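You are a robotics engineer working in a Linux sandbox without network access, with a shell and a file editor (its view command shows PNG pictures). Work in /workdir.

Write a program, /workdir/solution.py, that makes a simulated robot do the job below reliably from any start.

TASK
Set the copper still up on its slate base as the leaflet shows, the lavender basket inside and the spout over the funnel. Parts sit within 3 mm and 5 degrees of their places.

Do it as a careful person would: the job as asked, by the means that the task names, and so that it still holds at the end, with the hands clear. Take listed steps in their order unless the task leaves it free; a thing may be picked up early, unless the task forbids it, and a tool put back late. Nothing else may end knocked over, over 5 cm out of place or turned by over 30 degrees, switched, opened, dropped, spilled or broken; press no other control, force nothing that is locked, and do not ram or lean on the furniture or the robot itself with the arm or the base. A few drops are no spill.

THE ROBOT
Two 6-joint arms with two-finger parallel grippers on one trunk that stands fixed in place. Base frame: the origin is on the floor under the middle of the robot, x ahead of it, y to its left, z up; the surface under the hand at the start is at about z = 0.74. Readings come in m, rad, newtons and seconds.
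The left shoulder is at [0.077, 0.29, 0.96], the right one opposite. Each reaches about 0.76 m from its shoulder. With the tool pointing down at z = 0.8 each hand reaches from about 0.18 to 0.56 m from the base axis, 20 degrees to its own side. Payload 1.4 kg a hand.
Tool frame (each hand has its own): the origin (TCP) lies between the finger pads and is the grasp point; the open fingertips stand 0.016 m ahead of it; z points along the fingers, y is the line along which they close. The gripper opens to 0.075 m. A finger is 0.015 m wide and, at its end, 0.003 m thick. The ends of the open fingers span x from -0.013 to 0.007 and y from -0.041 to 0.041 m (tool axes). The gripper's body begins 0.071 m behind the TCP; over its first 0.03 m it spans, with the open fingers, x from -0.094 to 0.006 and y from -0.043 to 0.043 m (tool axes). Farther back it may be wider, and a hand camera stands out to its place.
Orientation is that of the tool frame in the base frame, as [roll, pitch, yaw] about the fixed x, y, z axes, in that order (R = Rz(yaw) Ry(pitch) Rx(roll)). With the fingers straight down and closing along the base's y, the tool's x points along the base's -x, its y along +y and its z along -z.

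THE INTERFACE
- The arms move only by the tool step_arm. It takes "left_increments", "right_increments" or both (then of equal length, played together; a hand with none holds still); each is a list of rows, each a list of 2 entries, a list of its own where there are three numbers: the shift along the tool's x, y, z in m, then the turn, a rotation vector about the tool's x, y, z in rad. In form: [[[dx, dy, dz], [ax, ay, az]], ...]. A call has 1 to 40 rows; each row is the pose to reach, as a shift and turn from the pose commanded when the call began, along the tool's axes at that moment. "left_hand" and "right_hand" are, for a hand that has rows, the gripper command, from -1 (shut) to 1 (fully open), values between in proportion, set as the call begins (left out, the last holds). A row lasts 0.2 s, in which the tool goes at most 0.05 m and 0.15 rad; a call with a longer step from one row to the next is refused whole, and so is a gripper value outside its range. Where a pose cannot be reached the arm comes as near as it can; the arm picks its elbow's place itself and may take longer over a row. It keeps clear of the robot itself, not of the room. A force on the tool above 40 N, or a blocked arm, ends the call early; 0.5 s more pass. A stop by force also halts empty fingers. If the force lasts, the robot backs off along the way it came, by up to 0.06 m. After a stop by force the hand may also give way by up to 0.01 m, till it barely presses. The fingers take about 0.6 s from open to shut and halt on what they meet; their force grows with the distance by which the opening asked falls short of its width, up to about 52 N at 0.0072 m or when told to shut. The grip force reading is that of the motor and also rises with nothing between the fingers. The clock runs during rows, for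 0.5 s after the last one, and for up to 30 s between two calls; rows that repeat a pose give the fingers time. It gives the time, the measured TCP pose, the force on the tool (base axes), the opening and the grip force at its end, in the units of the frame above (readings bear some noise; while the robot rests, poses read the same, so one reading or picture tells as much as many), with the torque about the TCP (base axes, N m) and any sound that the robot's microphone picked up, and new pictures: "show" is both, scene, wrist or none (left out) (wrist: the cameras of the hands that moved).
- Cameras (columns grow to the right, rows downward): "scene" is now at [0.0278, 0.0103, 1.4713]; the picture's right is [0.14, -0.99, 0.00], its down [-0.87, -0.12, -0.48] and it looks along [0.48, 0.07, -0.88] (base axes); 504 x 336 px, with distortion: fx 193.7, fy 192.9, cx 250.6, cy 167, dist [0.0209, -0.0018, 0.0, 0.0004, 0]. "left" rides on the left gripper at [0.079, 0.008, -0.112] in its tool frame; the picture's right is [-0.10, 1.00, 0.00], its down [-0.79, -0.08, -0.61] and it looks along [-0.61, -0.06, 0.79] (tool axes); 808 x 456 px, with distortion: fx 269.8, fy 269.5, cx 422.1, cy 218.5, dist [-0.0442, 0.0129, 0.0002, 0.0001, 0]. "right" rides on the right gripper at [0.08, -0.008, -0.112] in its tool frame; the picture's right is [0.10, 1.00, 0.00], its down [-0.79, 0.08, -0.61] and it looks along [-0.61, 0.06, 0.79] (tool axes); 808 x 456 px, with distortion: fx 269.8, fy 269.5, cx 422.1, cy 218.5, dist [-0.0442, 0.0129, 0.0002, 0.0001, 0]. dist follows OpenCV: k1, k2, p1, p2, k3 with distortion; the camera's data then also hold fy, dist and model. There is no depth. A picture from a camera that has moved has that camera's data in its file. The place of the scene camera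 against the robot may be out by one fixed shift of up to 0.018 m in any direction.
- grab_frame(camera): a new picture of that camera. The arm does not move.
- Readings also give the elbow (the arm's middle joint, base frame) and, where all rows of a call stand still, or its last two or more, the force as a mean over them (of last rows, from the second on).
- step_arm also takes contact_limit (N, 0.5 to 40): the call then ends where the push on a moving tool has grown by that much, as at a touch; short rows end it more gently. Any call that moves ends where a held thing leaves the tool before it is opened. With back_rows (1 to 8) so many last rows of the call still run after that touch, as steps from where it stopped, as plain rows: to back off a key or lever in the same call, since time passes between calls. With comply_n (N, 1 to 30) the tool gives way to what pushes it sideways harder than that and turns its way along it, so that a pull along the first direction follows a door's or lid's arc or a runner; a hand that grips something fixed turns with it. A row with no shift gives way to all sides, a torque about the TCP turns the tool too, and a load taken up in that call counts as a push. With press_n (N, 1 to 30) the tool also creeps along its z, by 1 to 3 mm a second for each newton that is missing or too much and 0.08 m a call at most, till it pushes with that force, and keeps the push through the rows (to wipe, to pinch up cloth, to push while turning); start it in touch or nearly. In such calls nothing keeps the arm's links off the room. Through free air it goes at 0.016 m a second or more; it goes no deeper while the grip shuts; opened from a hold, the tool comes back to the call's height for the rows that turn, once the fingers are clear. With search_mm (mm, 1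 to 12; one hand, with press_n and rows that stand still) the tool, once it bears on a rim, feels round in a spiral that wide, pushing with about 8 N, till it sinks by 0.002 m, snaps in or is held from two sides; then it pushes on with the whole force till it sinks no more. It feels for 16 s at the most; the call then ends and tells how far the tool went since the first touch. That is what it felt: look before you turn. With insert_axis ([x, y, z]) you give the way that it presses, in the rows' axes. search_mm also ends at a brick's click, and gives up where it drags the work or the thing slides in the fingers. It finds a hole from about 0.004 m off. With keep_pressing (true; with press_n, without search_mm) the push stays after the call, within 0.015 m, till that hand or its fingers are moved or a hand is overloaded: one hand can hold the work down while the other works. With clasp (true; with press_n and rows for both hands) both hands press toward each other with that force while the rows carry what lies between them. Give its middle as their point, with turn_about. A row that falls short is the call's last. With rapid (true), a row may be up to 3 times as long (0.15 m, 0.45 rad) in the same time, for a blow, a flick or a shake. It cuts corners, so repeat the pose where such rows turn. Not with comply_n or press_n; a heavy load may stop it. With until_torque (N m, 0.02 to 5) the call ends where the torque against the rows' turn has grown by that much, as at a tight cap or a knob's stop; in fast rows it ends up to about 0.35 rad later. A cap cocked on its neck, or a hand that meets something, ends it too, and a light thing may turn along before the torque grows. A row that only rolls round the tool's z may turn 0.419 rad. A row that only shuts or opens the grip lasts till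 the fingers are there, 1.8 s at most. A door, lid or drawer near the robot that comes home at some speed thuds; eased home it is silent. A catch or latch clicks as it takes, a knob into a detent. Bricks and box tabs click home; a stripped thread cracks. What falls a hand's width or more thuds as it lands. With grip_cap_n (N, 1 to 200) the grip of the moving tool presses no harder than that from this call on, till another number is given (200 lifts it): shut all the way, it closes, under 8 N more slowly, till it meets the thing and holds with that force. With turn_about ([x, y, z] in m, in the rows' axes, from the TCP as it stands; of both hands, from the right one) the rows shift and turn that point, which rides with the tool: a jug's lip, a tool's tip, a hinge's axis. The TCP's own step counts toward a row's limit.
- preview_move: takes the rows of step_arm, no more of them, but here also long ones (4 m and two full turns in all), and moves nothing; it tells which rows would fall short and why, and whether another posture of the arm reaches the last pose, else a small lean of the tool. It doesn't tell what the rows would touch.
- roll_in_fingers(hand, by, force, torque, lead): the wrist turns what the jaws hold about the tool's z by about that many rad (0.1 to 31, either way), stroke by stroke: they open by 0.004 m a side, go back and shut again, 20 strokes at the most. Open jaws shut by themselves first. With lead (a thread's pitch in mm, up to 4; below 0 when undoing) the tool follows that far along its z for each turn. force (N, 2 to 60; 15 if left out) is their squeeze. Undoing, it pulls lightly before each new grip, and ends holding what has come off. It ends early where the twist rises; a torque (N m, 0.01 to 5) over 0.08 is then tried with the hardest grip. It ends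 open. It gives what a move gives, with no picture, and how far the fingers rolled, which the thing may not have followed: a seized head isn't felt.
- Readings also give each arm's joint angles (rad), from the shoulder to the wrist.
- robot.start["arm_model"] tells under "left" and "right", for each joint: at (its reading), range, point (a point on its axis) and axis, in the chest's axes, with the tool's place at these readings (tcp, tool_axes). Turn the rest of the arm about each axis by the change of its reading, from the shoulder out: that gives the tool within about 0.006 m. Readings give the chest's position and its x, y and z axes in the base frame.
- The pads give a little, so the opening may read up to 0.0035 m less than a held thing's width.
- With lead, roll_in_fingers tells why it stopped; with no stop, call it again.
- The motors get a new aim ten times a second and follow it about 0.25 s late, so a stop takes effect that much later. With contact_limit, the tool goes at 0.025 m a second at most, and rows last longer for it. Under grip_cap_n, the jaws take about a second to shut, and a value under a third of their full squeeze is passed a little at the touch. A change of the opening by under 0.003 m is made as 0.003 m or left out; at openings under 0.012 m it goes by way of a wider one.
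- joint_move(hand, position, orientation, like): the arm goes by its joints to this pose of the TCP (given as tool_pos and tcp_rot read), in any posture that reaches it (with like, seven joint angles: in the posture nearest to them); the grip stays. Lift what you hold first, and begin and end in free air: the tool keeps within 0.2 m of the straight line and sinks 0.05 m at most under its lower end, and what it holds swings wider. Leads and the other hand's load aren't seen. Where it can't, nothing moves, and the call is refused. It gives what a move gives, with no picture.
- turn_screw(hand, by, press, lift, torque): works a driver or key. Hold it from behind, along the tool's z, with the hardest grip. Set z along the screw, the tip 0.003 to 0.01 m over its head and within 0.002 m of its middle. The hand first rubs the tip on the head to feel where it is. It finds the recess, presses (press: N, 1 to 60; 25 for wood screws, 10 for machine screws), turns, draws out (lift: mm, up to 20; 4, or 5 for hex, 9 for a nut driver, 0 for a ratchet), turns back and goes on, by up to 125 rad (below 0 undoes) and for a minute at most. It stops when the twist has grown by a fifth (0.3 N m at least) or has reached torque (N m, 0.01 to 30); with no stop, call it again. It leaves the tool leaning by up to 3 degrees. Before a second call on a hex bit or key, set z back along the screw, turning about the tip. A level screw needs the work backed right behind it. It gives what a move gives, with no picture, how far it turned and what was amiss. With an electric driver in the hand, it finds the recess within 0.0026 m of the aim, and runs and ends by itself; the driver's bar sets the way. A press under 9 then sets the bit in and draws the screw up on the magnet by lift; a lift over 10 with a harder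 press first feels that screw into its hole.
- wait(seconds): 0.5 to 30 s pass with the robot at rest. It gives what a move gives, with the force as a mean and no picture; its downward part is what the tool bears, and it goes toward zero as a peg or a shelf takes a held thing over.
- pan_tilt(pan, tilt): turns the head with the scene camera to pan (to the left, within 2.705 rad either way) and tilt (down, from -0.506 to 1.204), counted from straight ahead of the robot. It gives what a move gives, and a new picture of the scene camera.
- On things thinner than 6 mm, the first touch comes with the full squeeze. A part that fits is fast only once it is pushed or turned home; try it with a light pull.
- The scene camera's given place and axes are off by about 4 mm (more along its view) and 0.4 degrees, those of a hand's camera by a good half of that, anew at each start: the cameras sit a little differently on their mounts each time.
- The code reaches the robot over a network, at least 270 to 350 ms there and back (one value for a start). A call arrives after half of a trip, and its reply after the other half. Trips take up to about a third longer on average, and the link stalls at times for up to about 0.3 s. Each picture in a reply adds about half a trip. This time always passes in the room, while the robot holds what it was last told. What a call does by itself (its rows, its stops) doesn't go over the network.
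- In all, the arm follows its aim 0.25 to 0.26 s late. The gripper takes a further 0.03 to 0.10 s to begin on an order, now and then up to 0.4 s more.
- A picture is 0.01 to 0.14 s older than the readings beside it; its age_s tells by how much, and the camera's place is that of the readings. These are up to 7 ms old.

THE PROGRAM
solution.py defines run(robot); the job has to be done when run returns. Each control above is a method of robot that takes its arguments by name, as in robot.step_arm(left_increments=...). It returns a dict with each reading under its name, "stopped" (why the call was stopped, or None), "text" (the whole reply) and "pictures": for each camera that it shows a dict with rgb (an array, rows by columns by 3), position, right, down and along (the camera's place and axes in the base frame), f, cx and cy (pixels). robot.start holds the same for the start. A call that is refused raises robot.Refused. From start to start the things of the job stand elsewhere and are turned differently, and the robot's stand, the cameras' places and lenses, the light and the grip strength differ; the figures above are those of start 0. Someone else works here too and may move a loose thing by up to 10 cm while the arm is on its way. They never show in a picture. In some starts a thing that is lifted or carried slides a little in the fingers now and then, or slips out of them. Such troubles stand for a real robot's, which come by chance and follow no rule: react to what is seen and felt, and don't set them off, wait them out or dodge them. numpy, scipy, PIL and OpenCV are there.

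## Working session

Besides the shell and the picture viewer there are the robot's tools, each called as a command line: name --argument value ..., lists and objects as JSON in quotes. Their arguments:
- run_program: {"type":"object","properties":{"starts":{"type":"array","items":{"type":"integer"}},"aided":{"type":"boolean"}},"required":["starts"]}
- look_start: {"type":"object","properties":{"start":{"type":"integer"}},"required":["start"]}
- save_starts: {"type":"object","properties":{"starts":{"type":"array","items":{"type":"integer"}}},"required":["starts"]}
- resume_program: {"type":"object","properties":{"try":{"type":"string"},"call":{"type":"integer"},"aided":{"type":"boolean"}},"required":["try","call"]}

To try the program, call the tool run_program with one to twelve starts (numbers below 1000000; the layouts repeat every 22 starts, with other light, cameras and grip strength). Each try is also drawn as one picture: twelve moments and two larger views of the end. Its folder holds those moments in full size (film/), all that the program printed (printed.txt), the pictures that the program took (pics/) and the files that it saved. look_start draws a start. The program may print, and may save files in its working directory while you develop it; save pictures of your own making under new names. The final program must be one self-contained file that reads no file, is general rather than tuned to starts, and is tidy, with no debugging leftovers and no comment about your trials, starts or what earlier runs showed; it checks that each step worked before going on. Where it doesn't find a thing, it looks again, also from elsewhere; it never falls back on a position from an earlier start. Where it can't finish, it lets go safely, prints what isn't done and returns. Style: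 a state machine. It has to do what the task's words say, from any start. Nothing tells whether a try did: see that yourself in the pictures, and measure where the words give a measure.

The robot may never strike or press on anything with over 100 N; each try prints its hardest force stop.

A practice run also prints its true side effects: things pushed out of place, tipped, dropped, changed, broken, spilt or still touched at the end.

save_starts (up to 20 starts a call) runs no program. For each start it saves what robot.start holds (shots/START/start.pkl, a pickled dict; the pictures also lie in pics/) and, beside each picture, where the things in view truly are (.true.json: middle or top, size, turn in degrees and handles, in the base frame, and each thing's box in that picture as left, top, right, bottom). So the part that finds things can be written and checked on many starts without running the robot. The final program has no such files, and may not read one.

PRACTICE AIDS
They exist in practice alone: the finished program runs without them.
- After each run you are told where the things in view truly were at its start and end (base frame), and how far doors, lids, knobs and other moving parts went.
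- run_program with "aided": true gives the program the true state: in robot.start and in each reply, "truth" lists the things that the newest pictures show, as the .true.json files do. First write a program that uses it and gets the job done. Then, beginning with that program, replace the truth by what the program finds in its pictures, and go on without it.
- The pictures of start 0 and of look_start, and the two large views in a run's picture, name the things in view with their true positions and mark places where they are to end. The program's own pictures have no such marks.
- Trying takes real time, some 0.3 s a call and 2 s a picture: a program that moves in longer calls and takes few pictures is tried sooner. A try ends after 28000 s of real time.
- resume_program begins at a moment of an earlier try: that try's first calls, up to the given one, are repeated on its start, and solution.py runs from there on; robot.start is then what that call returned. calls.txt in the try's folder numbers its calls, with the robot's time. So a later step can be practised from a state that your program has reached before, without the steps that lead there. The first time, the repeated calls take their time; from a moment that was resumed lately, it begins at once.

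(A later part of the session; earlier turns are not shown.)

```bash
cd /workdir && cat src/40_vision.py
```

```text
# ---------------------------------------------------------------- pictures and the fit of outlines

BEARINGS = 8


def tool_pose(reply, hand):
    R = Rotation.from_euler("xyz", reply[hand + "_tcp_rot"]).as_matrix()
    return pose(R, reply[hand + "_tool_pos"])


def sample(image, uv, method=cv2.INTER_LINEAR):
    """The image's values at pixel places (..., 2)."""
    flat = np.asarray(uv, np.float32).reshape(-1, 2)
    padded = np.vstack([flat, np.zeros((-len(flat) % 1024 + 1024, 2), np.float32)]).reshape(-1, 1024, 2)
    values = cv2.remap(image, padded, None, method, borderMode=cv2.BORDER_REPLICATE)
    return values.reshape((-1,) + image.shape[2:])[:len(flat)].reshape(uv.shape[:-1] + image.shape[2:])


class View:
    """One picture of a hand camera, with the arm's state when it was taken."""

    def __init__(self, calibration, picture, q, gap):
        self.calibration, self.hand, self.q, self.gap = calibration, calibration.hand, q, gap
        self.rgb = picture["rgb"]
        self.focal = np.array([picture["f"], picture.get("fy", picture["f"])])
        self.middle = np.array([picture["cx"], picture["cy"]])
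        self.distortion = picture.get("dist", np.zeros(5))
        self.play = np.zeros(6)
        r, g, b = self.rgb.astype(np.float32).transpose(2, 0, 1)
        self.planes = np.dstack([(r + g + b) / 3, 1.2 * (r - g), 1.2 * (g - b)])
        self.update()
        self.clear = self.clear_of_gripper()
        self.distances = self.edge_distances()
        self.tones = self.tones_against_table()

    def update(self):
        self.frames = self.calibration.frames(self.q, self.play)
        self.tool = self.frames[-1]
        self.camera = self.tool @ self.calibration.mount()
        self.eye = self.camera[:3, 3]

    def project(self, points):
        """Pixel places of points of the room, and whether they fall into the picture."""
        local = (points - self.eye) @ self.camera[:3, :3]
        xy = np.clip(local[..., :2] / np.maximum(local[..., 2:], 1e-3), -2.2, 2.2)
        k1, k2, p1, p2, k3 = self.distortion
        x, y = xy[..., 0], xy[..., 1]
        r2 = x * x + y * y
        radial = 1 + r2 * (k1 + r2 * (k2 + r2 * k3))
        u = (x * radial + 2 * p1 * x * y + p2 * (r2 + 2 * x * x)) * self.focal[0] + self.middle[0]
        v = (y * radial + p1 * (r2 + 2 * y * y) + 2 * p2 * x * y) * self.focal[1] + self.middle[1]
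        rows, columns = self.rgb.shape[:2]
        inside = (local[..., 2] > 0.02) & (u > 3) & (u < columns - 4) & (v > 3) & (v < rows - 4)
        return np.stack([u, v], -1), inside

    def clear_of_gripper(self):
        """A mask of the pixels that the hand's own body and fingers leave free."""
        mask = np.ones(self.rgb.shape[:2], np.uint8)
        for mesh, M in [(PALM, np.eye(4))] + fingers_at(self.gap):
            for quad in self.project(apply(self.tool @ M, mesh.quads))[0]:
                cv2.fillConvexPoly(mask, quad.round().astype(np.int32), 0)
        return cv2.erode(mask, np.ones((7, 7), np.uint8))

    def tones_against_table(self):
        """Brightness, redness and blueness as logarithms, with the table top's own at zero."""
        r, g, b = np.log(cv2.GaussianBlur(self.rgb, (0, 0), 0.6).astype(np.float32) + 8).transpose(2, 0, 1)
        tones = np.dstack([(r + g + b) / 3, r - g, b - g])
        spots = np.mgrid[0.18:0.62:0.008, -0.25:0.55:0.008, TABLE_Z:1].reshape(3, -1).T
        uv, seen = self.sees(spots)
        table = sample(tones, uv[seen]) if seen.sum() > 100 else tones[self.clear > 0][::50]
        low, high = np.percentile(table[:, 0], (45, 90))
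        return tones - np.median(table[(table[:, 0] >= low) & (table[:, 0] <= high)], 0)

    def edge_distances(self):
        """One picture below the other for each bearing: quarter pixels to the nearest edge of that bearing."""
        smooth = cv2.GaussianBlur(self.planes, (0, 0), 0.8)
        du, dv = (cv2.Sobel(smooth, cv2.CV_32F, k, 1 - k) / 8 for k in (1, 0))
        uu, vv, uv = (du * du).sum(2), (dv * dv).sum(2), (du * dv).sum(2)
        bearing = np.arctan2(2 * uv, uu - vv) / 2
        strength = 1000 * np.sqrt(uu + vv) / (smooth[..., 0] + 30)
        edges = cv2.Canny(*((strength * f(bearing)).astype(np.int16) for f in (np.cos, np.sin)), 30, 55, L2gradient=True)
        edges = (edges > 0) & (self.clear > 0)
        steps = bearing / np.pi * BEARINGS
        others = [~edges | (np.abs((steps - k + BEARINGS / 2) % BEARINGS - BEARINGS / 2) > 0.9) for k in range(BEARINGS)]
        distances = [cv2.distanceTransform(mask.astype(np.uint8), cv2.DIST_L2, 3) for mask in others]
        return np.minimum(4 * np.vstack(distances), 255).astype(np.uint8)

    def distance_to_edge(self, uv, normal):
        rows = self.rgb.shape[0]
        bearing = np.round(np.arctan2(normal[:, 1], normal[:, 0]) / np.pi * BEARINGS) % BEARINGS
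        places = np.stack([uv[..., 0], np.clip(uv[..., 1], 0, rows - 1) + np.float32(rows * bearing)], -1)
        return sample(self.distances, places, cv2.INTER_NEAREST) / np.float32(4)

    def sees(self, points):
        uv, inside = self.project(points)
        return uv, inside & (sample(self.clear, uv, cv2.INTER_NEAREST) > 0)

    def edges_across(self, uv, normal, reach):
        """The strongest edges on short lines across an outline: their offsets (px) and contrasts."""
        steps = np.arange(-reach - 1, reach + 1.25, 0.5)
        tangent = normal[:, ::-1] * (1, -1)
        lines = uv[:, None] + steps[:, None] * normal[:, None]
        profile = sum(sample(self.planes, lines + k * tangent[:, None], cv2.INTER_CUBIC) for k in (-1, 0, 1)) / 3
        slope = np.linalg.norm(profile[:, 3:] - profile[:, :-3], axis=2)
        a, b, c = slope[:, :-2], slope[:, 1:-1], slope[:, 2:]
        peak = (b > a) & (b >= c)
        offset = steps[1:-4] + 0.75 + peak * 0.25 * (a - c) / np.minimum(a - 2 * b + c, -1e-6)
        contrast = peak * b / ((profile[:, 4:-1, 0] + profile[:, 1:-4, 0]) / 2 + 30)
        best = np.argsort(-contrast, axis=1)[:, :4]
        return np.take_along_axis(offset, best, 1), np.take_along_axis(contrast, best, 1)


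def in_sight(eye, points, obstacles):
    """Which points are behind none of some meshes at their poses."""
    seen, points = np.ones(len(points), bool), points + 2 * MM * unit(eye - points)
    for mesh, M in obstacles:
        back = inverse(M)
        seen[seen] = mesh.cast(apply(back, eye), apply(back, points[seen]))[0] > 1
    return seen


class Outline:
    """What a view should show of a mesh at a pose."""

    def __init__(self, view, mesh, M, others=(), spacing=3.0, masked=True):
        points, normal, rim, face = mesh.outline(apply(inverse(M), view.eye), spacing / view.focal[0])
        points, normal = apply(M, points), normal @ M[:3, :3].T
        uv, seen = view.sees(points) if masked else view.project(points)
        seen[seen] = in_sight(view.eye, points[seen], others)
        self.points, self.uv, self.rim, self.stuff = points[seen], uv[seen], rim[seen], mesh.stuff[face[seen]]
        normal, self.round = normal[seen], mesh.round[face[seen]]
        along = unit(np.cross(self.points - view.eye, normal))
        self.normal = unit(view.project(self.points + 1e-4 * along)[0] - self.uv)[:, ::-1] * (1, -1)
        gain = ((view.project(self.points + 1e-4 * normal)[0] - self.uv) * self.normal).sum(1) / 1e-4
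        self.normal *= np.sign(gain)[:, None]
        pull = normal * np.abs(gain)[:, None]
        facet_moment = self.round * (np.cross(self.points - M[:3, 3], pull) @ M[:3, 2])
        self.wrench = np.hstack([pull, np.cross(self.points, pull) - np.outer(facet_moment, M[:3, 2])])

    def __len__(self):
        return len(self.uv)

    def only(self, chosen):
        for field in ("points", "uv", "rim", "round", "stuff", "normal", "wrench"):
            setattr(self, field, getattr(self, field)[chosen])
        return self

    def flow(self, view):
        """How the pixels move with each part of a twist."""
        ways = [np.broadcast_to(axis, self.points.shape) for axis in (X, Y, Z)]
        ways += [np.cross(axis, self.points) for axis in (X, Y, Z)]
        return np.stack([(view.project(self.points + 1e-4 * way)[0] - self.uv) / 1e-4 for way in ways], -1)

    def match(self, view, reach):
        """For each point, the offset of the likeliest edge and a weight for it."""
        offset, contrast = view.edges_across(self.uv, self.normal, reach)
        merit = np.clip(contrast - 0.04, 0, 0.25) ** 1.5 * np.exp(-0.5 * (2.5 * offset / reach) ** 2)
        best = merit.argmax(1)[:, None]
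        offset, merit = np.take_along_axis(offset, best, 1)[:, 0], np.take_along_axis(merit, best, 1)[:, 0]
        return offset, merit / (merit + 0.008) / (1 + (3 * offset / reach) ** 2) * np.where(self.rim, 1, 0.6)


def finger_outlines(view):
    fingers = [(mesh, view.tool @ M) for mesh, M in fingers_at(view.gap)]
    outlines = [Outline(view, *finger, [other], masked=False) for finger, other in zip(fingers, fingers[::-1])]
    return [o.only(o.rim & (apply(inverse(view.tool), o.points)[:, 2] > -44 * MM)) for o in outlines]


def twists_about(point, R=np.eye(3)):
    """Columns: shifts along, and turns about, the axes R set at a point."""
    return np.block([[R, np.cross(point, R.T).T], [np.zeros((3, 3)), R]])


class Thing:
    """A thing's pose is in the room's frame, or in the tool frame of the hand that holds it."""

    def __init__(self, name, mesh, slot):
        self.name, self.mesh, self.slot = name, mesh, slice(slot, slot + 6)
        self.pose, self.holder = None, None

    def centre(self):
        return apply(self.pose, self.mesh.centre)


class World:
    """All that is estimated, with one covariance: both arms' calibrations and the things' poses."""

    EDGE_NOISE = 0.5
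    FREE_POINTS = 30

    def __init__(self):
        size = len(Calibration.SPREAD)
        self.arms = {hand: Calibration(hand) for hand in HANDS}
        self.arm_slot = {hand: slice(k * size, (k + 1) * size) for k, hand in enumerate(HANDS)}
        self.things = {name: Thing(name, mesh, 2 * size + 6 * k) for k, (name, mesh) in enumerate(MESHES.items())}
        self.first_covariance = np.diag(np.r_[Calibration.SPREAD, Calibration.SPREAD, np.ones(6 * len(MESHES))] ** 2)
        seats = np.r_[16:22, size + 16:size + 22]
        self.first_covariance[np.ix_(seats, seats)] += np.tile(np.diag(Calibration.TRUNK_SPREAD ** 2), (2, 2))
        self.covariance = self.first_covariance.copy()
        self.tools = {}

    def put(self, name, M, spread, holder=None, about=(0, 0, 0)):
        """Sets a thing's pose afresh. The spread is of shifts, and of turns about a point of its mesh."""
        thing = self.things[name]
        thing.pose, thing.holder = M.copy(), holder
        self.covariance[thing.slot, :] = self.covariance[:, thing.slot] = 0
        ways = twists_about(M[:3, :3] @ about) * spread
        self.covariance[thing.slot, thing.slot] = ways @ ways.T

    def age(self):
        """Lets all estimates grow a little less sure."""
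        drift = [0.015 * Calibration.SPREAD] * 2 + [np.repeat([0.12 * MM, 0.04 * DEG], 3)] * len(self.things)
        self.covariance += np.diag(np.concatenate(drift) ** 2)

    def known(self):
        return [name for name, thing in self.things.items() if thing.pose is not None]

    def in_room(self, thing, view=None):
        if thing.holder is None:
            return thing.pose
        return (view.tool if view is not None and view.hand == thing.holder else self.tools[thing.holder]) @ thing.pose

    def obstacles(self, view=None, but=None):
        return [(thing.mesh, self.in_room(thing, view)) for thing in self.things.values()
                if thing.pose is not None and thing.name != but]

    def outline(self, view, name, M=None, spacing=3.0):
        thing = self.things[name]
        return Outline(view, thing.mesh, self.in_room(thing, view) if M is None else M, self.obstacles(view, name), spacing)

    def snapshot(self):
        return ({hand: arm.values.copy() for hand, arm in self.arms.items()}, self.covariance.copy(),
                {name: (None if t.pose is None else t.pose.copy(), t.holder) for name, t in self.things.items()})

    def restore(self, snapshot, views=(), plays=None):
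        values, covariance, poses = snapshot
        self.covariance = covariance.copy()
        for hand in HANDS:
            self.arms[hand].values = values[hand].copy()
        for name, (M, holder) in poses.items():
            self.things[name].pose, self.things[name].holder = None if M is None else M.copy(), holder
        for k, view in enumerate(views):
            view.play[:] = plays[k] if plays else 0
            view.update()

    def motions(self, view, play_slot, size):
        """How the tool and the camera of a view move with each unknown."""
        slot, twists = self.arm_slot[view.hand].start, joint_twists(view.frames)
        tool = np.zeros((6, size))
        tool[:, slot:slot + 6] = tool[:, play_slot] = twists
        tool[:, slot + 6:slot + 10] = (twists * view.calibration.torques(view.frames))[:, 1:5]
        tool[:, slot + 16:slot + 22] = twists_about(Calibration.CHEST)
        camera = tool.copy()
        camera[:, slot + 10:slot + 16] = twists_about(view.eye, view.camera[:3, :3])
        return tool, camera

    def search(self, views, names):
        """A coarse step for all estimates: tries many within their spread and keeps the best on the edges."""
        count = len(self.covariance)
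        root, seen = np.linalg.cholesky(self.covariance), []
        for view in views:
            view.update()
            tool, camera = self.motions(view, slice(count, count + 6), count + 6)
            for outline, motion in filter(None, (self.relative_motion(view, n, tool, camera, 3) for n in names)):
                if len(outline) >= 8:
                    seen.append((view, outline, motion[:, :count] @ root))
        if not seen:
            return np.zeros(count)
        total = sum(len(outline) for _, outline, _ in seen)
        seen = [(view, outline.only(slice(None, None, total // 400 + 1)), motion) for view, outline, motion in seen]
        flows = [outline.flow(view) @ motion for view, outline, motion in seen]
        stacked = np.concatenate(flows).reshape(-1, count)
        power, ways = np.linalg.eigh(stacked.T @ stacked / (len(stacked) / 2))
        ways, pixels = ways[:, power > 0.3], np.sqrt(power[power > 0.3])
        if not len(pixels):
            return np.zeros(count)
        flows = [np.float32(flow @ ways).reshape(-1, len(pixels)).T for flow in flows]
        random = np.random.default_rng(0)
        tries = random.normal(0, 1.3, (int(np.clip(20 * np.prod(np.maximum(pixels / 2, 1)), 300, 4000)), len(pixels)))
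        blur = max(2.0, pixels.max() / 3)
        while True:
            score = -0.004 * (tries ** 2).sum(1)
            for (view, outline, _), flow in zip(seen, flows):
                uv = np.float32(outline.uv) + (np.float32(tries) @ flow).reshape(len(tries), -1, 2)
                near = 1 / (1 + (view.distance_to_edge(uv, outline.normal) / blur) ** 2)
                score += near @ np.where(outline.rim, 1, 0.6) / (len(stacked) / 2)
            best = tries[np.argsort(-score)[:max(5, len(tries) // 40)]]
            if blur < 1.2:
                return root @ ways @ best[0]
            blur *= 0.75
            tries = np.vstack([best, np.repeat(best, 24, 0)])
            tries[len(best):] += random.normal(0, 1, tries[len(best):].shape) * np.minimum(0.7, 0.8 * blur / pixels)

    def fit(self, views, names, reaches=(4, 3, 2, 1.5), fingers=False, search=False, afresh=False):
        """Moves all estimates so that the named things' outlines lie on edges in the views."""
        count = len(self.covariance)
        size = count + 6 * len(views)
        prior = np.zeros((size, size))
        prior[:count, :count] = np.linalg.inv(self.covariance)
        prior[count:, count:] = np.diag(np.tile(Calibration.PLAY ** -2, len(views)))
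        moved = np.zeros(size)
        if afresh:
            moved[count:] = np.concatenate([view.play for view in views])
            for hand, arm in self.arms.items():
                moved[self.arm_slot[hand]] = arm.values - arm.USUAL
        if search:
            step = np.r_[self.search(views, names), np.zeros(size - count)]
            moved += step
            self.advance(step, views)
        for reach in reaches:
            normal, pull = prior.copy(), -prior @ moved
            for k, view in enumerate(views):
                view.update()
                tool, camera = self.motions(view, slice(count + 6 * k, count + 6 * k + 6), size)
                seen = [self.relative_motion(view, name, tool, camera, reach) for name in names]
                if fingers:
                    seen += [(outline, tool - camera) for outline in finger_outlines(view)]
                for outline, motion in filter(None, seen):
                    if len(outline) < 8:
                        continue
                    offset, weight = outline.match(view, reach)
                    weight *= min(1, self.FREE_POINTS / (weight.sum() + 1e-9)) / max(self.EDGE_NOISE, reach / 6) ** 2
                    weighted = outline.wrench.T * weight
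                    normal += motion.T @ (weighted @ outline.wrench) @ motion
                    pull += motion.T @ (weighted @ offset)
            step = np.linalg.solve(normal, pull)
            moved += step
            self.advance(step, views)
        self.covariance = np.linalg.inv(normal)[:count, :count]

    def relative_motion(self, view, name, tool, camera, reach):
        """A thing's outline in a view, and how it moves against the camera with each unknown."""
        thing = self.things[name]
        if thing.pose is None or thing.holder not in (None, view.hand):
            return None
        M = self.in_room(thing, view)
        if not view.project(apply(M, thing.mesh.corners[::7]))[1].any():
            return None
        if thing.holder is None:
            motion = -camera
            motion[:, thing.slot] = twists_about(M[:3, 3])
        else:
            motion = tool - camera
            motion[:, thing.slot] = twists_about(M[:3, 3], view.tool[:3, :3])
        return self.outline(view, name, M, max(2.5, reach)), motion

    def advance(self, step, views):
        for hand in HANDS:
            self.arms[hand].values += step[self.arm_slot[hand]]
        for thing in self.things.values():
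            if thing.pose is not None:
                thing.pose = pose(turn(step[thing.slot][3:]) @ thing.pose[:3, :3], thing.pose[:3, 3] + step[thing.slot][:3])
        for view, change in zip(views, step[len(self.covariance):].reshape(-1, 6)):
            view.play += change
            view.update()

    def support(self, views, name, M=None):
        """The share of a thing's visible rim that lies on an edge, and how many rim points are visible."""
        good = total = 0
        for view in views:
            outline = self.outline(view, name, M)
            if len(outline):
                offset, contrast = view.edges_across(outline.uv, outline.normal, 2)
                good += (((np.abs(offset) < 1.0) & (contrast > 0.07)).any(1) & outline.rim).sum()
                total += outline.rim.sum()
        return good / max(total, 1), total
```

```bash
cd /workdir && cat src/50_find.py
```

```text
# ---------------------------------------------------------------- finding things

TONES = {  # brightness, redness and blueness against the table: their means and spreads
    "copper": ((-0.7, 0.46, -0.32), (0.7, 0.15, 0.27)), "brass": ((-0.65, 0.19, -0.6), (0.7, 0.11, 0.24)),
    "iron": ((-1.4, 0, 0.1), (0.42, 0.12, 0.17)), "slate": ((-0.52, -0.1, 0.16), (0.28, 0.055, 0.075)),
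    "glass": ((-0.42, -0.29, 0.42), (0.35, 0.14, 0.15)), "lavender": ((-0.5, 0.13, 0.66), (0.4, 0.09, 0.18)),
    "white": ((-0.25, -0.03, 0.14), (0.6, 0.06, 0.065)), "navy": ((-0.6, -0.07, 0.3), (0.5, 0.09, 0.12)),
    "oak": ((-0.3, 0.13, -0.17), (0.45, 0.055, 0.075)), "paper": ((-0.5, -0.1, 0.2), (0.5, 0.08, 0.09)),
    "table": ((-0.15, 0.01, 0.0), (0.45, 0.05, 0.055))}
TONED_LIKE = {"steel": "white", "cork": "oak"}
FIXTURES = ("base", "block")
ROUND = ("burner", "boiler", "basket", "dome", "flask", "funnel", "thermometer")
NEARLY_ROUND = ("wide stand", "tall stand", "pot")
LARGE = ("block", "boiler", "pot", "dome", "wide stand", "tall stand", "burner", "basket", "flask")
SMALL = ("pipe", "thermometer", "funnel")
TABLE_AREA = ((0.1, -0.58), (0.88, 0.74))


def likeness(tones, stuff):
    mean, spread = np.float32(TONES[TONED_LIKE.get(stuff, stuff)])
    return np.exp(-0.5 * np.square((tones - mean) / spread) @ np.ones(3, np.float32))


def lying(mesh, R, height=TABLE_Z):
    """The mesh turned by R, its centre over the origin and its lowest point at a height."""
    return pose(R, (*-(R @ mesh.centre)[:2], height - (mesh.corners @ R[2]).min()))


@functools.cache
def resting_rolls(name):
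    """The rolls about its x axis at which a thing can rest on the table, the likeliest first."""
    if name in FIXTURES:
        return [0.0]
    if name == "pipe":
        return [91 * DEG, -91 * DEG]
    mesh, rolls = MESHES[name], np.arange(-180, 180) * DEG
    height = -((mesh.corners - mesh.mass_centre)[:, 1:] @ (np.sin(rolls), np.cos(rolls))).min(0)
    stable = rolls[(height == ndimage.minimum_filter1d(height, 11, mode="wrap")) & ((rolls >= 0) | (rolls == -np.pi))]
    stable = list(stable) + [-roll for roll in stable if name == "pot" and roll > 0]
    return sorted(stable, key=abs)[name == "thermometer":]


def likely_rolls(name):
    """The resting rolls, and those of the pipe when it leans on something."""
    return resting_rolls(name) + [roll * DEG for roll in (0, 60, -60, 30, -30) if name == "pipe"]


def levelled(name, M):
    """The same pose; a round part that leans is spun so that its x axis is level."""
    if name in ROUND and np.hypot(*M[2, :2]) > 0.05:
        return M @ pose(rot_z(heading(M[2, :2]) - np.pi / 2))
    return M


class Volume:
    """For each stuff and each point of a grid over the table: the share of the views that show it there."""

    CELL, LEVEL, LEVELS = 4 * MM, 9 * MM, 11
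    LOW_CLUTTER = 0.085

    def __init__(self, views=(), obstacles=()):
        (x0, y0), (x1, y1) = TABLE_AREA
        self.origin = np.array([x0, y0, TABLE_Z + 3 * MM])
        self.shape = (self.LEVELS, int((x1 - x0) / self.CELL), int((y1 - y0) / self.CELL))
        level, row, column = np.indices(self.shape).reshape(3, -1)
        self.points = np.float32(self.origin + np.column_stack([row * self.CELL, column * self.CELL, level * self.LEVEL]))
        self.coarse = np.ravel_multi_index((level - level % 2, row - row % 2, column - column % 2), self.shape)
        self.places = self.points[:self.shape[1] * self.shape[2], :2]
        self.sums = {stuff: np.zeros(self.shape, np.float32) for stuff in TONES}
        self.total = np.full(self.shape, 0.3, np.float32)
        self.on_table, self.barred = np.ones(self.shape[1:], bool), np.zeros(self.shape[1:], bool)
        for view in views:
            self.add(view, obstacles)

    def add(self, view, obstacles):
        uv, seen = view.sees(self.points)
        tested = seen & (self.coarse == np.arange(len(seen)))
        tested[tested] = ~in_sight(view.eye, self.points[tested], obstacles)
        seen = np.flatnonzero(seen & ~tested[self.coarse])
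        weight = np.minimum(0.3 ** 2 / np.square(self.points[seen] - np.float32(view.eye)).sum(1), 1)
        tones = sample(view.tones, uv[seen])
        self.total.ravel()[seen] += weight
        for stuff, sums in self.sums.items():
            sums.ravel()[seen] += weight * likeness(tones, stuff)

    def share(self, stuff):
        return self.sums[stuff] / self.total

    def table_edges(self):
        """The x of the table's near edge and the y of its right edge."""
        bare, (xs, ys) = self.share("table")[0], self.places.T.reshape((2,) + self.shape[1:])
        xs, ys = xs[:, 0], ys[0]
        near = xs[np.argmax(np.percentile(bare[:, (ys > -0.15) & (ys < 0.5)], 70, axis=1) > 0.5)]
        along = np.percentile(bare[(xs > near + 0.01) & (xs < near + 0.45)], 80, axis=0)
        step = ndimage.gaussian_filter1d(along, 1.5, order=1) * (ndimage.minimum_filter1d(along, 9) < 0.55)
        beyond = np.maximum.accumulate(ndimage.uniform_filter1d(along, 7)) < 0.65
        return near, ys[np.argmax(step * ndimage.maximum_filter1d(beyond, 9))]

    def keep_to_table(self, near, right):
        self.on_table = (self.places > (near - 15 * MM, right - 15 * MM)).all(1).reshape(self.shape[1:])

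    def footprint(self, mesh, M, margin=8 * MM):
        near = np.flatnonzero(np.linalg.norm(self.places - apply(M, mesh.centre)[:2], axis=1) < mesh.radius)
        free = np.ones(self.shape[1:], bool)
        free.ravel()[near] = np.isnan(mesh.tops(M, self.places[near])[0])
        return (ndimage.distance_transform_edt(free) * self.CELL <= margin) & ~free.all()

    def large_things(self, world):
        """The cells under large things other than the known ones."""
        covered = (self.share("table")[0] < 0.25) & self.on_table
        for thing in world.things.values():
            if thing.pose is not None:
                covered &= ~self.footprint(thing.mesh, thing.pose, (20 if thing.name in SMALL else 8) * MM)
        return ndimage.binary_opening(covered, np.ones((15, 15)))

    def clutter(self, covered):
        """The heights of large things that are no parts: sheets at the back lean away, the rest are low."""
        labels, rows = ndimage.label(covered)[0], np.arange(self.shape[1])[:, None]
        behind = covered & np.isin(labels, labels[-12:])
        front = ndimage.median_filter(np.where(behind.any(0), behind.argmax(0), len(rows)), 45)
        paper = (self.share("paper")[0] * ((rows >= front) & (rows < front + 15))).sum(0) / 15
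        front = np.where(ndimage.grey_closing(paper, 25) > 0.2, front, len(rows))
        depth = np.maximum(rows + 1 - ndimage.minimum_filter1d(front, 3), 0) * self.CELL
        return np.maximum(np.minimum(1.9 * depth, 0.28), self.LOW_CLUTTER * (covered & ~behind))

    def probes(self, mesh, M):
        """Points in a thing's faces and on the table beside it, each with a stuff to look for and a weight."""
        random = np.random.default_rng(0)
        shown = mesh.area * np.clip(mesh.normal @ M[2, :3] + 0.8, 0, 1)
        face = random.choice(len(shown), 1500, p=shown / shown.sum())
        mix = random.dirichlet(np.ones(4) / 2, len(face))
        points = apply(M, np.einsum("nk,nkd->nd", mix, mesh.quads[face]) - 1.5 * MM * mesh.normal[face])
        stuff = np.array([TONED_LIKE.get(s, s) for s in mesh.stuff[face]])
        usable = (points[:, 2] < self.origin[2] + self.LEVELS * self.LEVEL) & np.isin(stuff, list(TONES))
        kinds, counts = np.unique(stuff[usable], return_counts=True)
        bearing = random.uniform(0, 2 * np.pi, len(points))
        beside = (points[:, :2] + 16 * MM * np.column_stack([np.cos(bearing), np.sin(bearing)]))[usable]
        beside = beside[np.isnan(mesh.tops(M, beside)[0]) & (cKDTree(points[:, :2]).query(beside)[0] > 7 * MM)]
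        probes = []
        for kind, weight in zip(kinds, counts ** 0.7 / (counts ** 0.7).sum()):
            inner = points[usable & (stuff == kind)][:int(80 * weight) + 3]
            outer = random.permutation(beside)[:int(40 * weight) + 3]
            for sought, within, without in ((kind, 1.0, -0.6), ("table", -0.5, 0.4)):
                probes += [(p[:2], p[2], sought, within * weight / len(inner)) for p in inner]
                probes += [(p, TABLE_Z, sought, without * weight / len(outer)) for p in outer]
        return probes

    def peaks(self, mesh, M, yaws, count):
        """The places where a thing, resting as M and turned to one of the yaws, best matches the colours."""
        probes = self.probes(mesh, M)
        pad = int(max(np.linalg.norm(probe[0]) for probe in probes) / self.CELL) + 2
        shares = {stuff: np.where(self.barred, np.float32(0.5 * (stuff == "table")), self.share(stuff))
                  for stuff in {probe[2] for probe in probes}}
        padded = {stuff: np.pad(share, ((0, 0), (pad, pad), (pad, pad)), "edge") for stuff, share in shares.items()}
        scores = np.repeat(np.float32((self.on_table & ~self.barred) - 1.0)[None], len(yaws), 0)
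        for score, yaw in zip(scores, yaws):
            R = rot_z(yaw)[:2, :2] / self.CELL
            for xy, z, stuff, weight in probes:
                i, j = np.round(R @ xy).astype(int) + pad
                level = min(max(round((z - self.origin[2]) / self.LEVEL), 0), self.LEVELS - 1)
                score += np.float32(weight) * padded[stuff][level, i:i + self.shape[1], j:j + self.shape[2]]
        found = []
        for _ in range(count):
            k, i, j = np.unravel_index(scores.argmax(), scores.shape)
            found.append((scores[k, i, j], pose(rot_z(yaws[k]), (*self.origin[:2] + (i * self.CELL, j * self.CELL), 0)) @ M))
            scores[np.abs(wrap(yaws - yaws[k])) < 35 * DEG, max(i - 4, 0):i + 5, max(j - 4, 0):j + 5] = -1
        return found


def candidates(volume, name, rolls, heights=(TABLE_Z,)):
    """Likely poses of a thing: the best of each way of resting first, then the others."""
    mesh, found = MESHES[name], []
    for roll, height in itertools.product(rolls, heights):
        standing = abs(np.sin(roll)) < 0.01
        span = 1 if standing and name in ROUND + ("pot",) else 90 if standing and "stand" in name else 360
        yaws = np.arange(0, span, 6 if mesh.radius > 0.08 else 15) * DEG
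        peaks = volume.peaks(mesh, lying(mesh, rot_x(roll), height), yaws, 6)
        found += [(score - 0.04 * rank, M) for rank, (score, M) in enumerate(peaks)]
    yield from [M for _, M in sorted(found, key=lambda entry: -entry[0])][:16]


def racked(world, name):
    """The poses in which a small part may stand in the holes of the oak block."""
    block = world.things["block"].pose
    if block is None or name not in SMALL:
        return []
    if name == "pipe":
        return [block @ shift(HOLES[0] * MM - 0.14, 0, 0.045)]
    return [block @ shift(x * MM, 0, 0.006) for x in HOLES]


def askew(name, seat):
    """The poses of a part on its seat: straight, and caught on the rim to each side."""
    tilt = min(np.arctan2(SEATS[name].depth, MESHES[name].radius), 25 * DEG)
    lean = shift(z=SEATS[name].depth / 2) @ pose(rot_y(tilt))
    return [seat] + [seat @ pose(rot_z(yaw)) @ lean @ pose(rot_z(-yaw)) for yaw in np.arange(6) * np.pi / 3]


def best_views(world, views, name, M, count):
    """The views that show most of a thing, and from nearest by."""
    corners, obstacles = MESHES[name].corners, world.obstacles(but=name)
    points, worth = apply(M, corners[::len(corners) // 40 + 1]), []
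    for view in views:
        seen = in_sight(view.eye, points[view.sees(points)[1]], obstacles).sum() / len(points)
        worth.append(seen ** 2 / np.linalg.norm(view.eye - points.mean(0)))
    return [views[k] for k in np.argsort(worth)[::-1][:count] if worth[k] > 0.1]


def colour_match(world, views, name):
    """How well the pixels just within a thing's rim have the tones of its stuffs."""
    values = []
    for view in views:
        outline = world.outline(view, name)
        tones = sample(view.tones, outline.uv - 1.7 * outline.normal)
        for stuff in set(outline.stuff) & (set(TONES) | set(TONED_LIKE)):
            values += list(likeness(tones[outline.rim & (outline.stuff == stuff)], stuff))
    return np.mean(values) if values else 0.0


def best_spin(world, views, name, spins):
    """Of some turns of a nearly round thing about its axis, the one that puts its legs or its spout on edges."""
    thing, merits = world.things[name], np.zeros(len(spins))
    for k, view in itertools.product(range(len(spins)), views):
        outline = world.outline(view, name, world.in_room(thing, view) @ pose(rot_z(spins[k])))
        if len(outline.only(~outline.round)):
            tones = sample(view.tones, outline.uv - 1.5 * outline.normal)
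            merits[k] += (1 / (1 + (view.distance_to_edge(outline.uv, outline.normal) / 1.5) ** 2) - 0.4).sum()
            merits[k] += (likeness(tones, outline.stuff[0]) - 0.2).sum()
    return spins[merits.argmax()] if merits.max() > 3 else 0.0


def settle(world, name, slack=3 * MM):
    """Sets a thing down at its fitted pose, firmly if it rests on the table in one of its usual ways."""
    mesh, M = MESHES[name], levelled(name, world.things[name].pose)
    low = apply(M, mesh.corners)[:, 2].min() - TABLE_Z
    for roll in resting_rolls(name):
        if name in FIXTURES or (angle_between(M[2, :3], rot_x(roll)[2]) < 4 * DEG and abs(low) < 3 * MM):
            M = shift(*apply(M, mesh.centre)[:2]) @ lying(mesh, rot_z(heading(M[:3, 0])) @ rot_x(roll))
            tip = (0.1 if abs(np.sin(roll)) < 0.01 else 0.7) * DEG
            return world.put(name, M, [slack, slack, 0.3 * MM, tip, tip, 10 * DEG], about=mesh.centre)
    world.put(name, M, [slack] * 3 + [10 * DEG] * 3, about=mesh.centre)


def locate(world, views, name, poses):
    """Tries poses for a thing against the views, and keeps the best one if it is good enough."""
    mesh, before, best = MESHES[name], world.snapshot(), (0.0, None)
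    plays = [view.play.copy() for view in views]
    spread = [5 * MM, 5 * MM, 0.3 * MM, 0.1 * DEG, 0.1 * DEG, 4 * DEG] if name in FIXTURES else \
        [3.5 * MM, 3.5 * MM, 3 * MM, 6 * DEG, 6 * DEG, (4 if mesh.radius > 0.08 else 12) * DEG]
    for tried, M in enumerate(poses):
        chosen = best_views(world, views, name, M, 5)
        if not chosen:
            continue
        world.put(name, M, spread, about=mesh.centre)
        world.fit(chosen, [name], (3, 2), search=True)
        share, count = world.support(chosen, name)
        merit = share * min(1, count / 40) + 0.5 * colour_match(world, chosen, name)
        if merit > best[0]:
            best = merit, world.things[name].pose
        world.restore(before, views, plays)
        if best[0] > 1.0 and tried >= 2 or best[0] > 1.15:
            break
    if best[0] < 0.8:
        return False
    world.things[name].pose, world.things[name].holder = best[1], None
    chosen = best_views(world, views, name, best[1], 8)
    if name in NEARLY_ROUND:
        spin = best_spin(world, chosen[:6], name, np.arange(0, 360 if name == "pot" else 90, 3) * DEG)
        world.things[name].pose = best[1] @ pose(rot_z(spin))
    settle(world, name)
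    world.fit(chosen, [name], (3, 2, 1.5))
    return True


def locate_base(world, views):
    """Finds the base in pictures of arms that are not yet calibrated, and calibrates them on it."""
    before, best = world.snapshot(), (0.0, None)
    for M in candidates(Volume(views), "base", [0.0]):
        for M in (M, M @ pose(rot_z(np.pi))):
            world.put("base", M, [10 * MM, 10 * MM, 0.3 * MM, 0.1 * DEG, 0.1 * DEG, 3.5 * DEG])
            chosen = best_views(world, views, "base", M, 4)
            merit = sum(align(world, view, ["base"], 0.7) for view in chosen) / 4
            if merit > best[0]:
                best = merit, world.snapshot(), [view.play.copy() for view in views], chosen
            world.restore(before, views)
        if best[0] > 0.8:
            break
    if best[0] < 0.4:
        return False
    world.restore(best[1], views, best[2])
    left = [view for view in best_views(world, views, "base", world.things["base"].pose, len(views)) if view not in best[3]]
    for _ in range(2):
        left = [view for view in left if not align(world, view, ["base"], 0.7)]
    return True


def fit_afresh(world, views):
    """One fit of both arms and all known things to all views, free of the order in which they were found."""
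    names = world.known()
    world.covariance = world.first_covariance.copy()
    for name in names:
        settle(world, name, 0.2)
    world.fit(views, names, (3, 2, 2, 1.5), fingers=True, afresh=True)


def align(world, view, names, least):
    """Fits one view to known things. Gives the share of their rims on edges, or 0 and no change below the least."""
    before = world.snapshot()
    world.fit([view], names, search=True)
    shares, counts = np.transpose([world.support([view], name) for name in names])
    share = shares @ counts / max(counts.sum(), 40)
    if share < least:
        world.restore(before, [view])
    return share if share >= least else 0.0


def misfits(world, view, name):
    share, count = world.support([view], name)
    return count >= 30 and share < 0.5


def refit(world, view, name):
    """Fits one thing by itself, with ever more slack while it fits poorly. Tells whether it was found."""
    thing, before, play = world.things[name], world.snapshot(), view.play.copy()
    best = (-1.0,)
    for slack in (0, 1, 2.5):
        world.restore(before, [view], [play])
        if slack:
            world.put(name, thing.pose, slack * np.repeat([2.2 * MM, 4 * DEG], 3), thing.holder, thing.mesh.centre)
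        world.fit([view], [name], search=True)
        if name in NEARLY_ROUND:
            spin = best_spin(world, [view], name, np.arange(-18, 19, 1.5) * DEG)
            if abs(spin) > 2 * DEG:
                spread = [0.7 * MM] * 3 + [0.7 * DEG, 0.7 * DEG, 2 * DEG]
                world.put(name, thing.pose @ pose(rot_z(spin)), spread, thing.holder, thing.mesh.centre)
                world.fit([view], [name], (2, 1.5))
        share, count = world.support([view], name)
        if count < 30 and not slack:
            return True
        merit = share * min(1, count / 30) - 0.07 * (slack > 0)
        if merit > best[0]:
            best = merit, world.snapshot(), view.play.copy()
        if best[0] > 0.8:
            break
    found = best[0] > 0.52
    world.restore(best[1] if found else before, [view], [best[2] if found else play])
    return found
```

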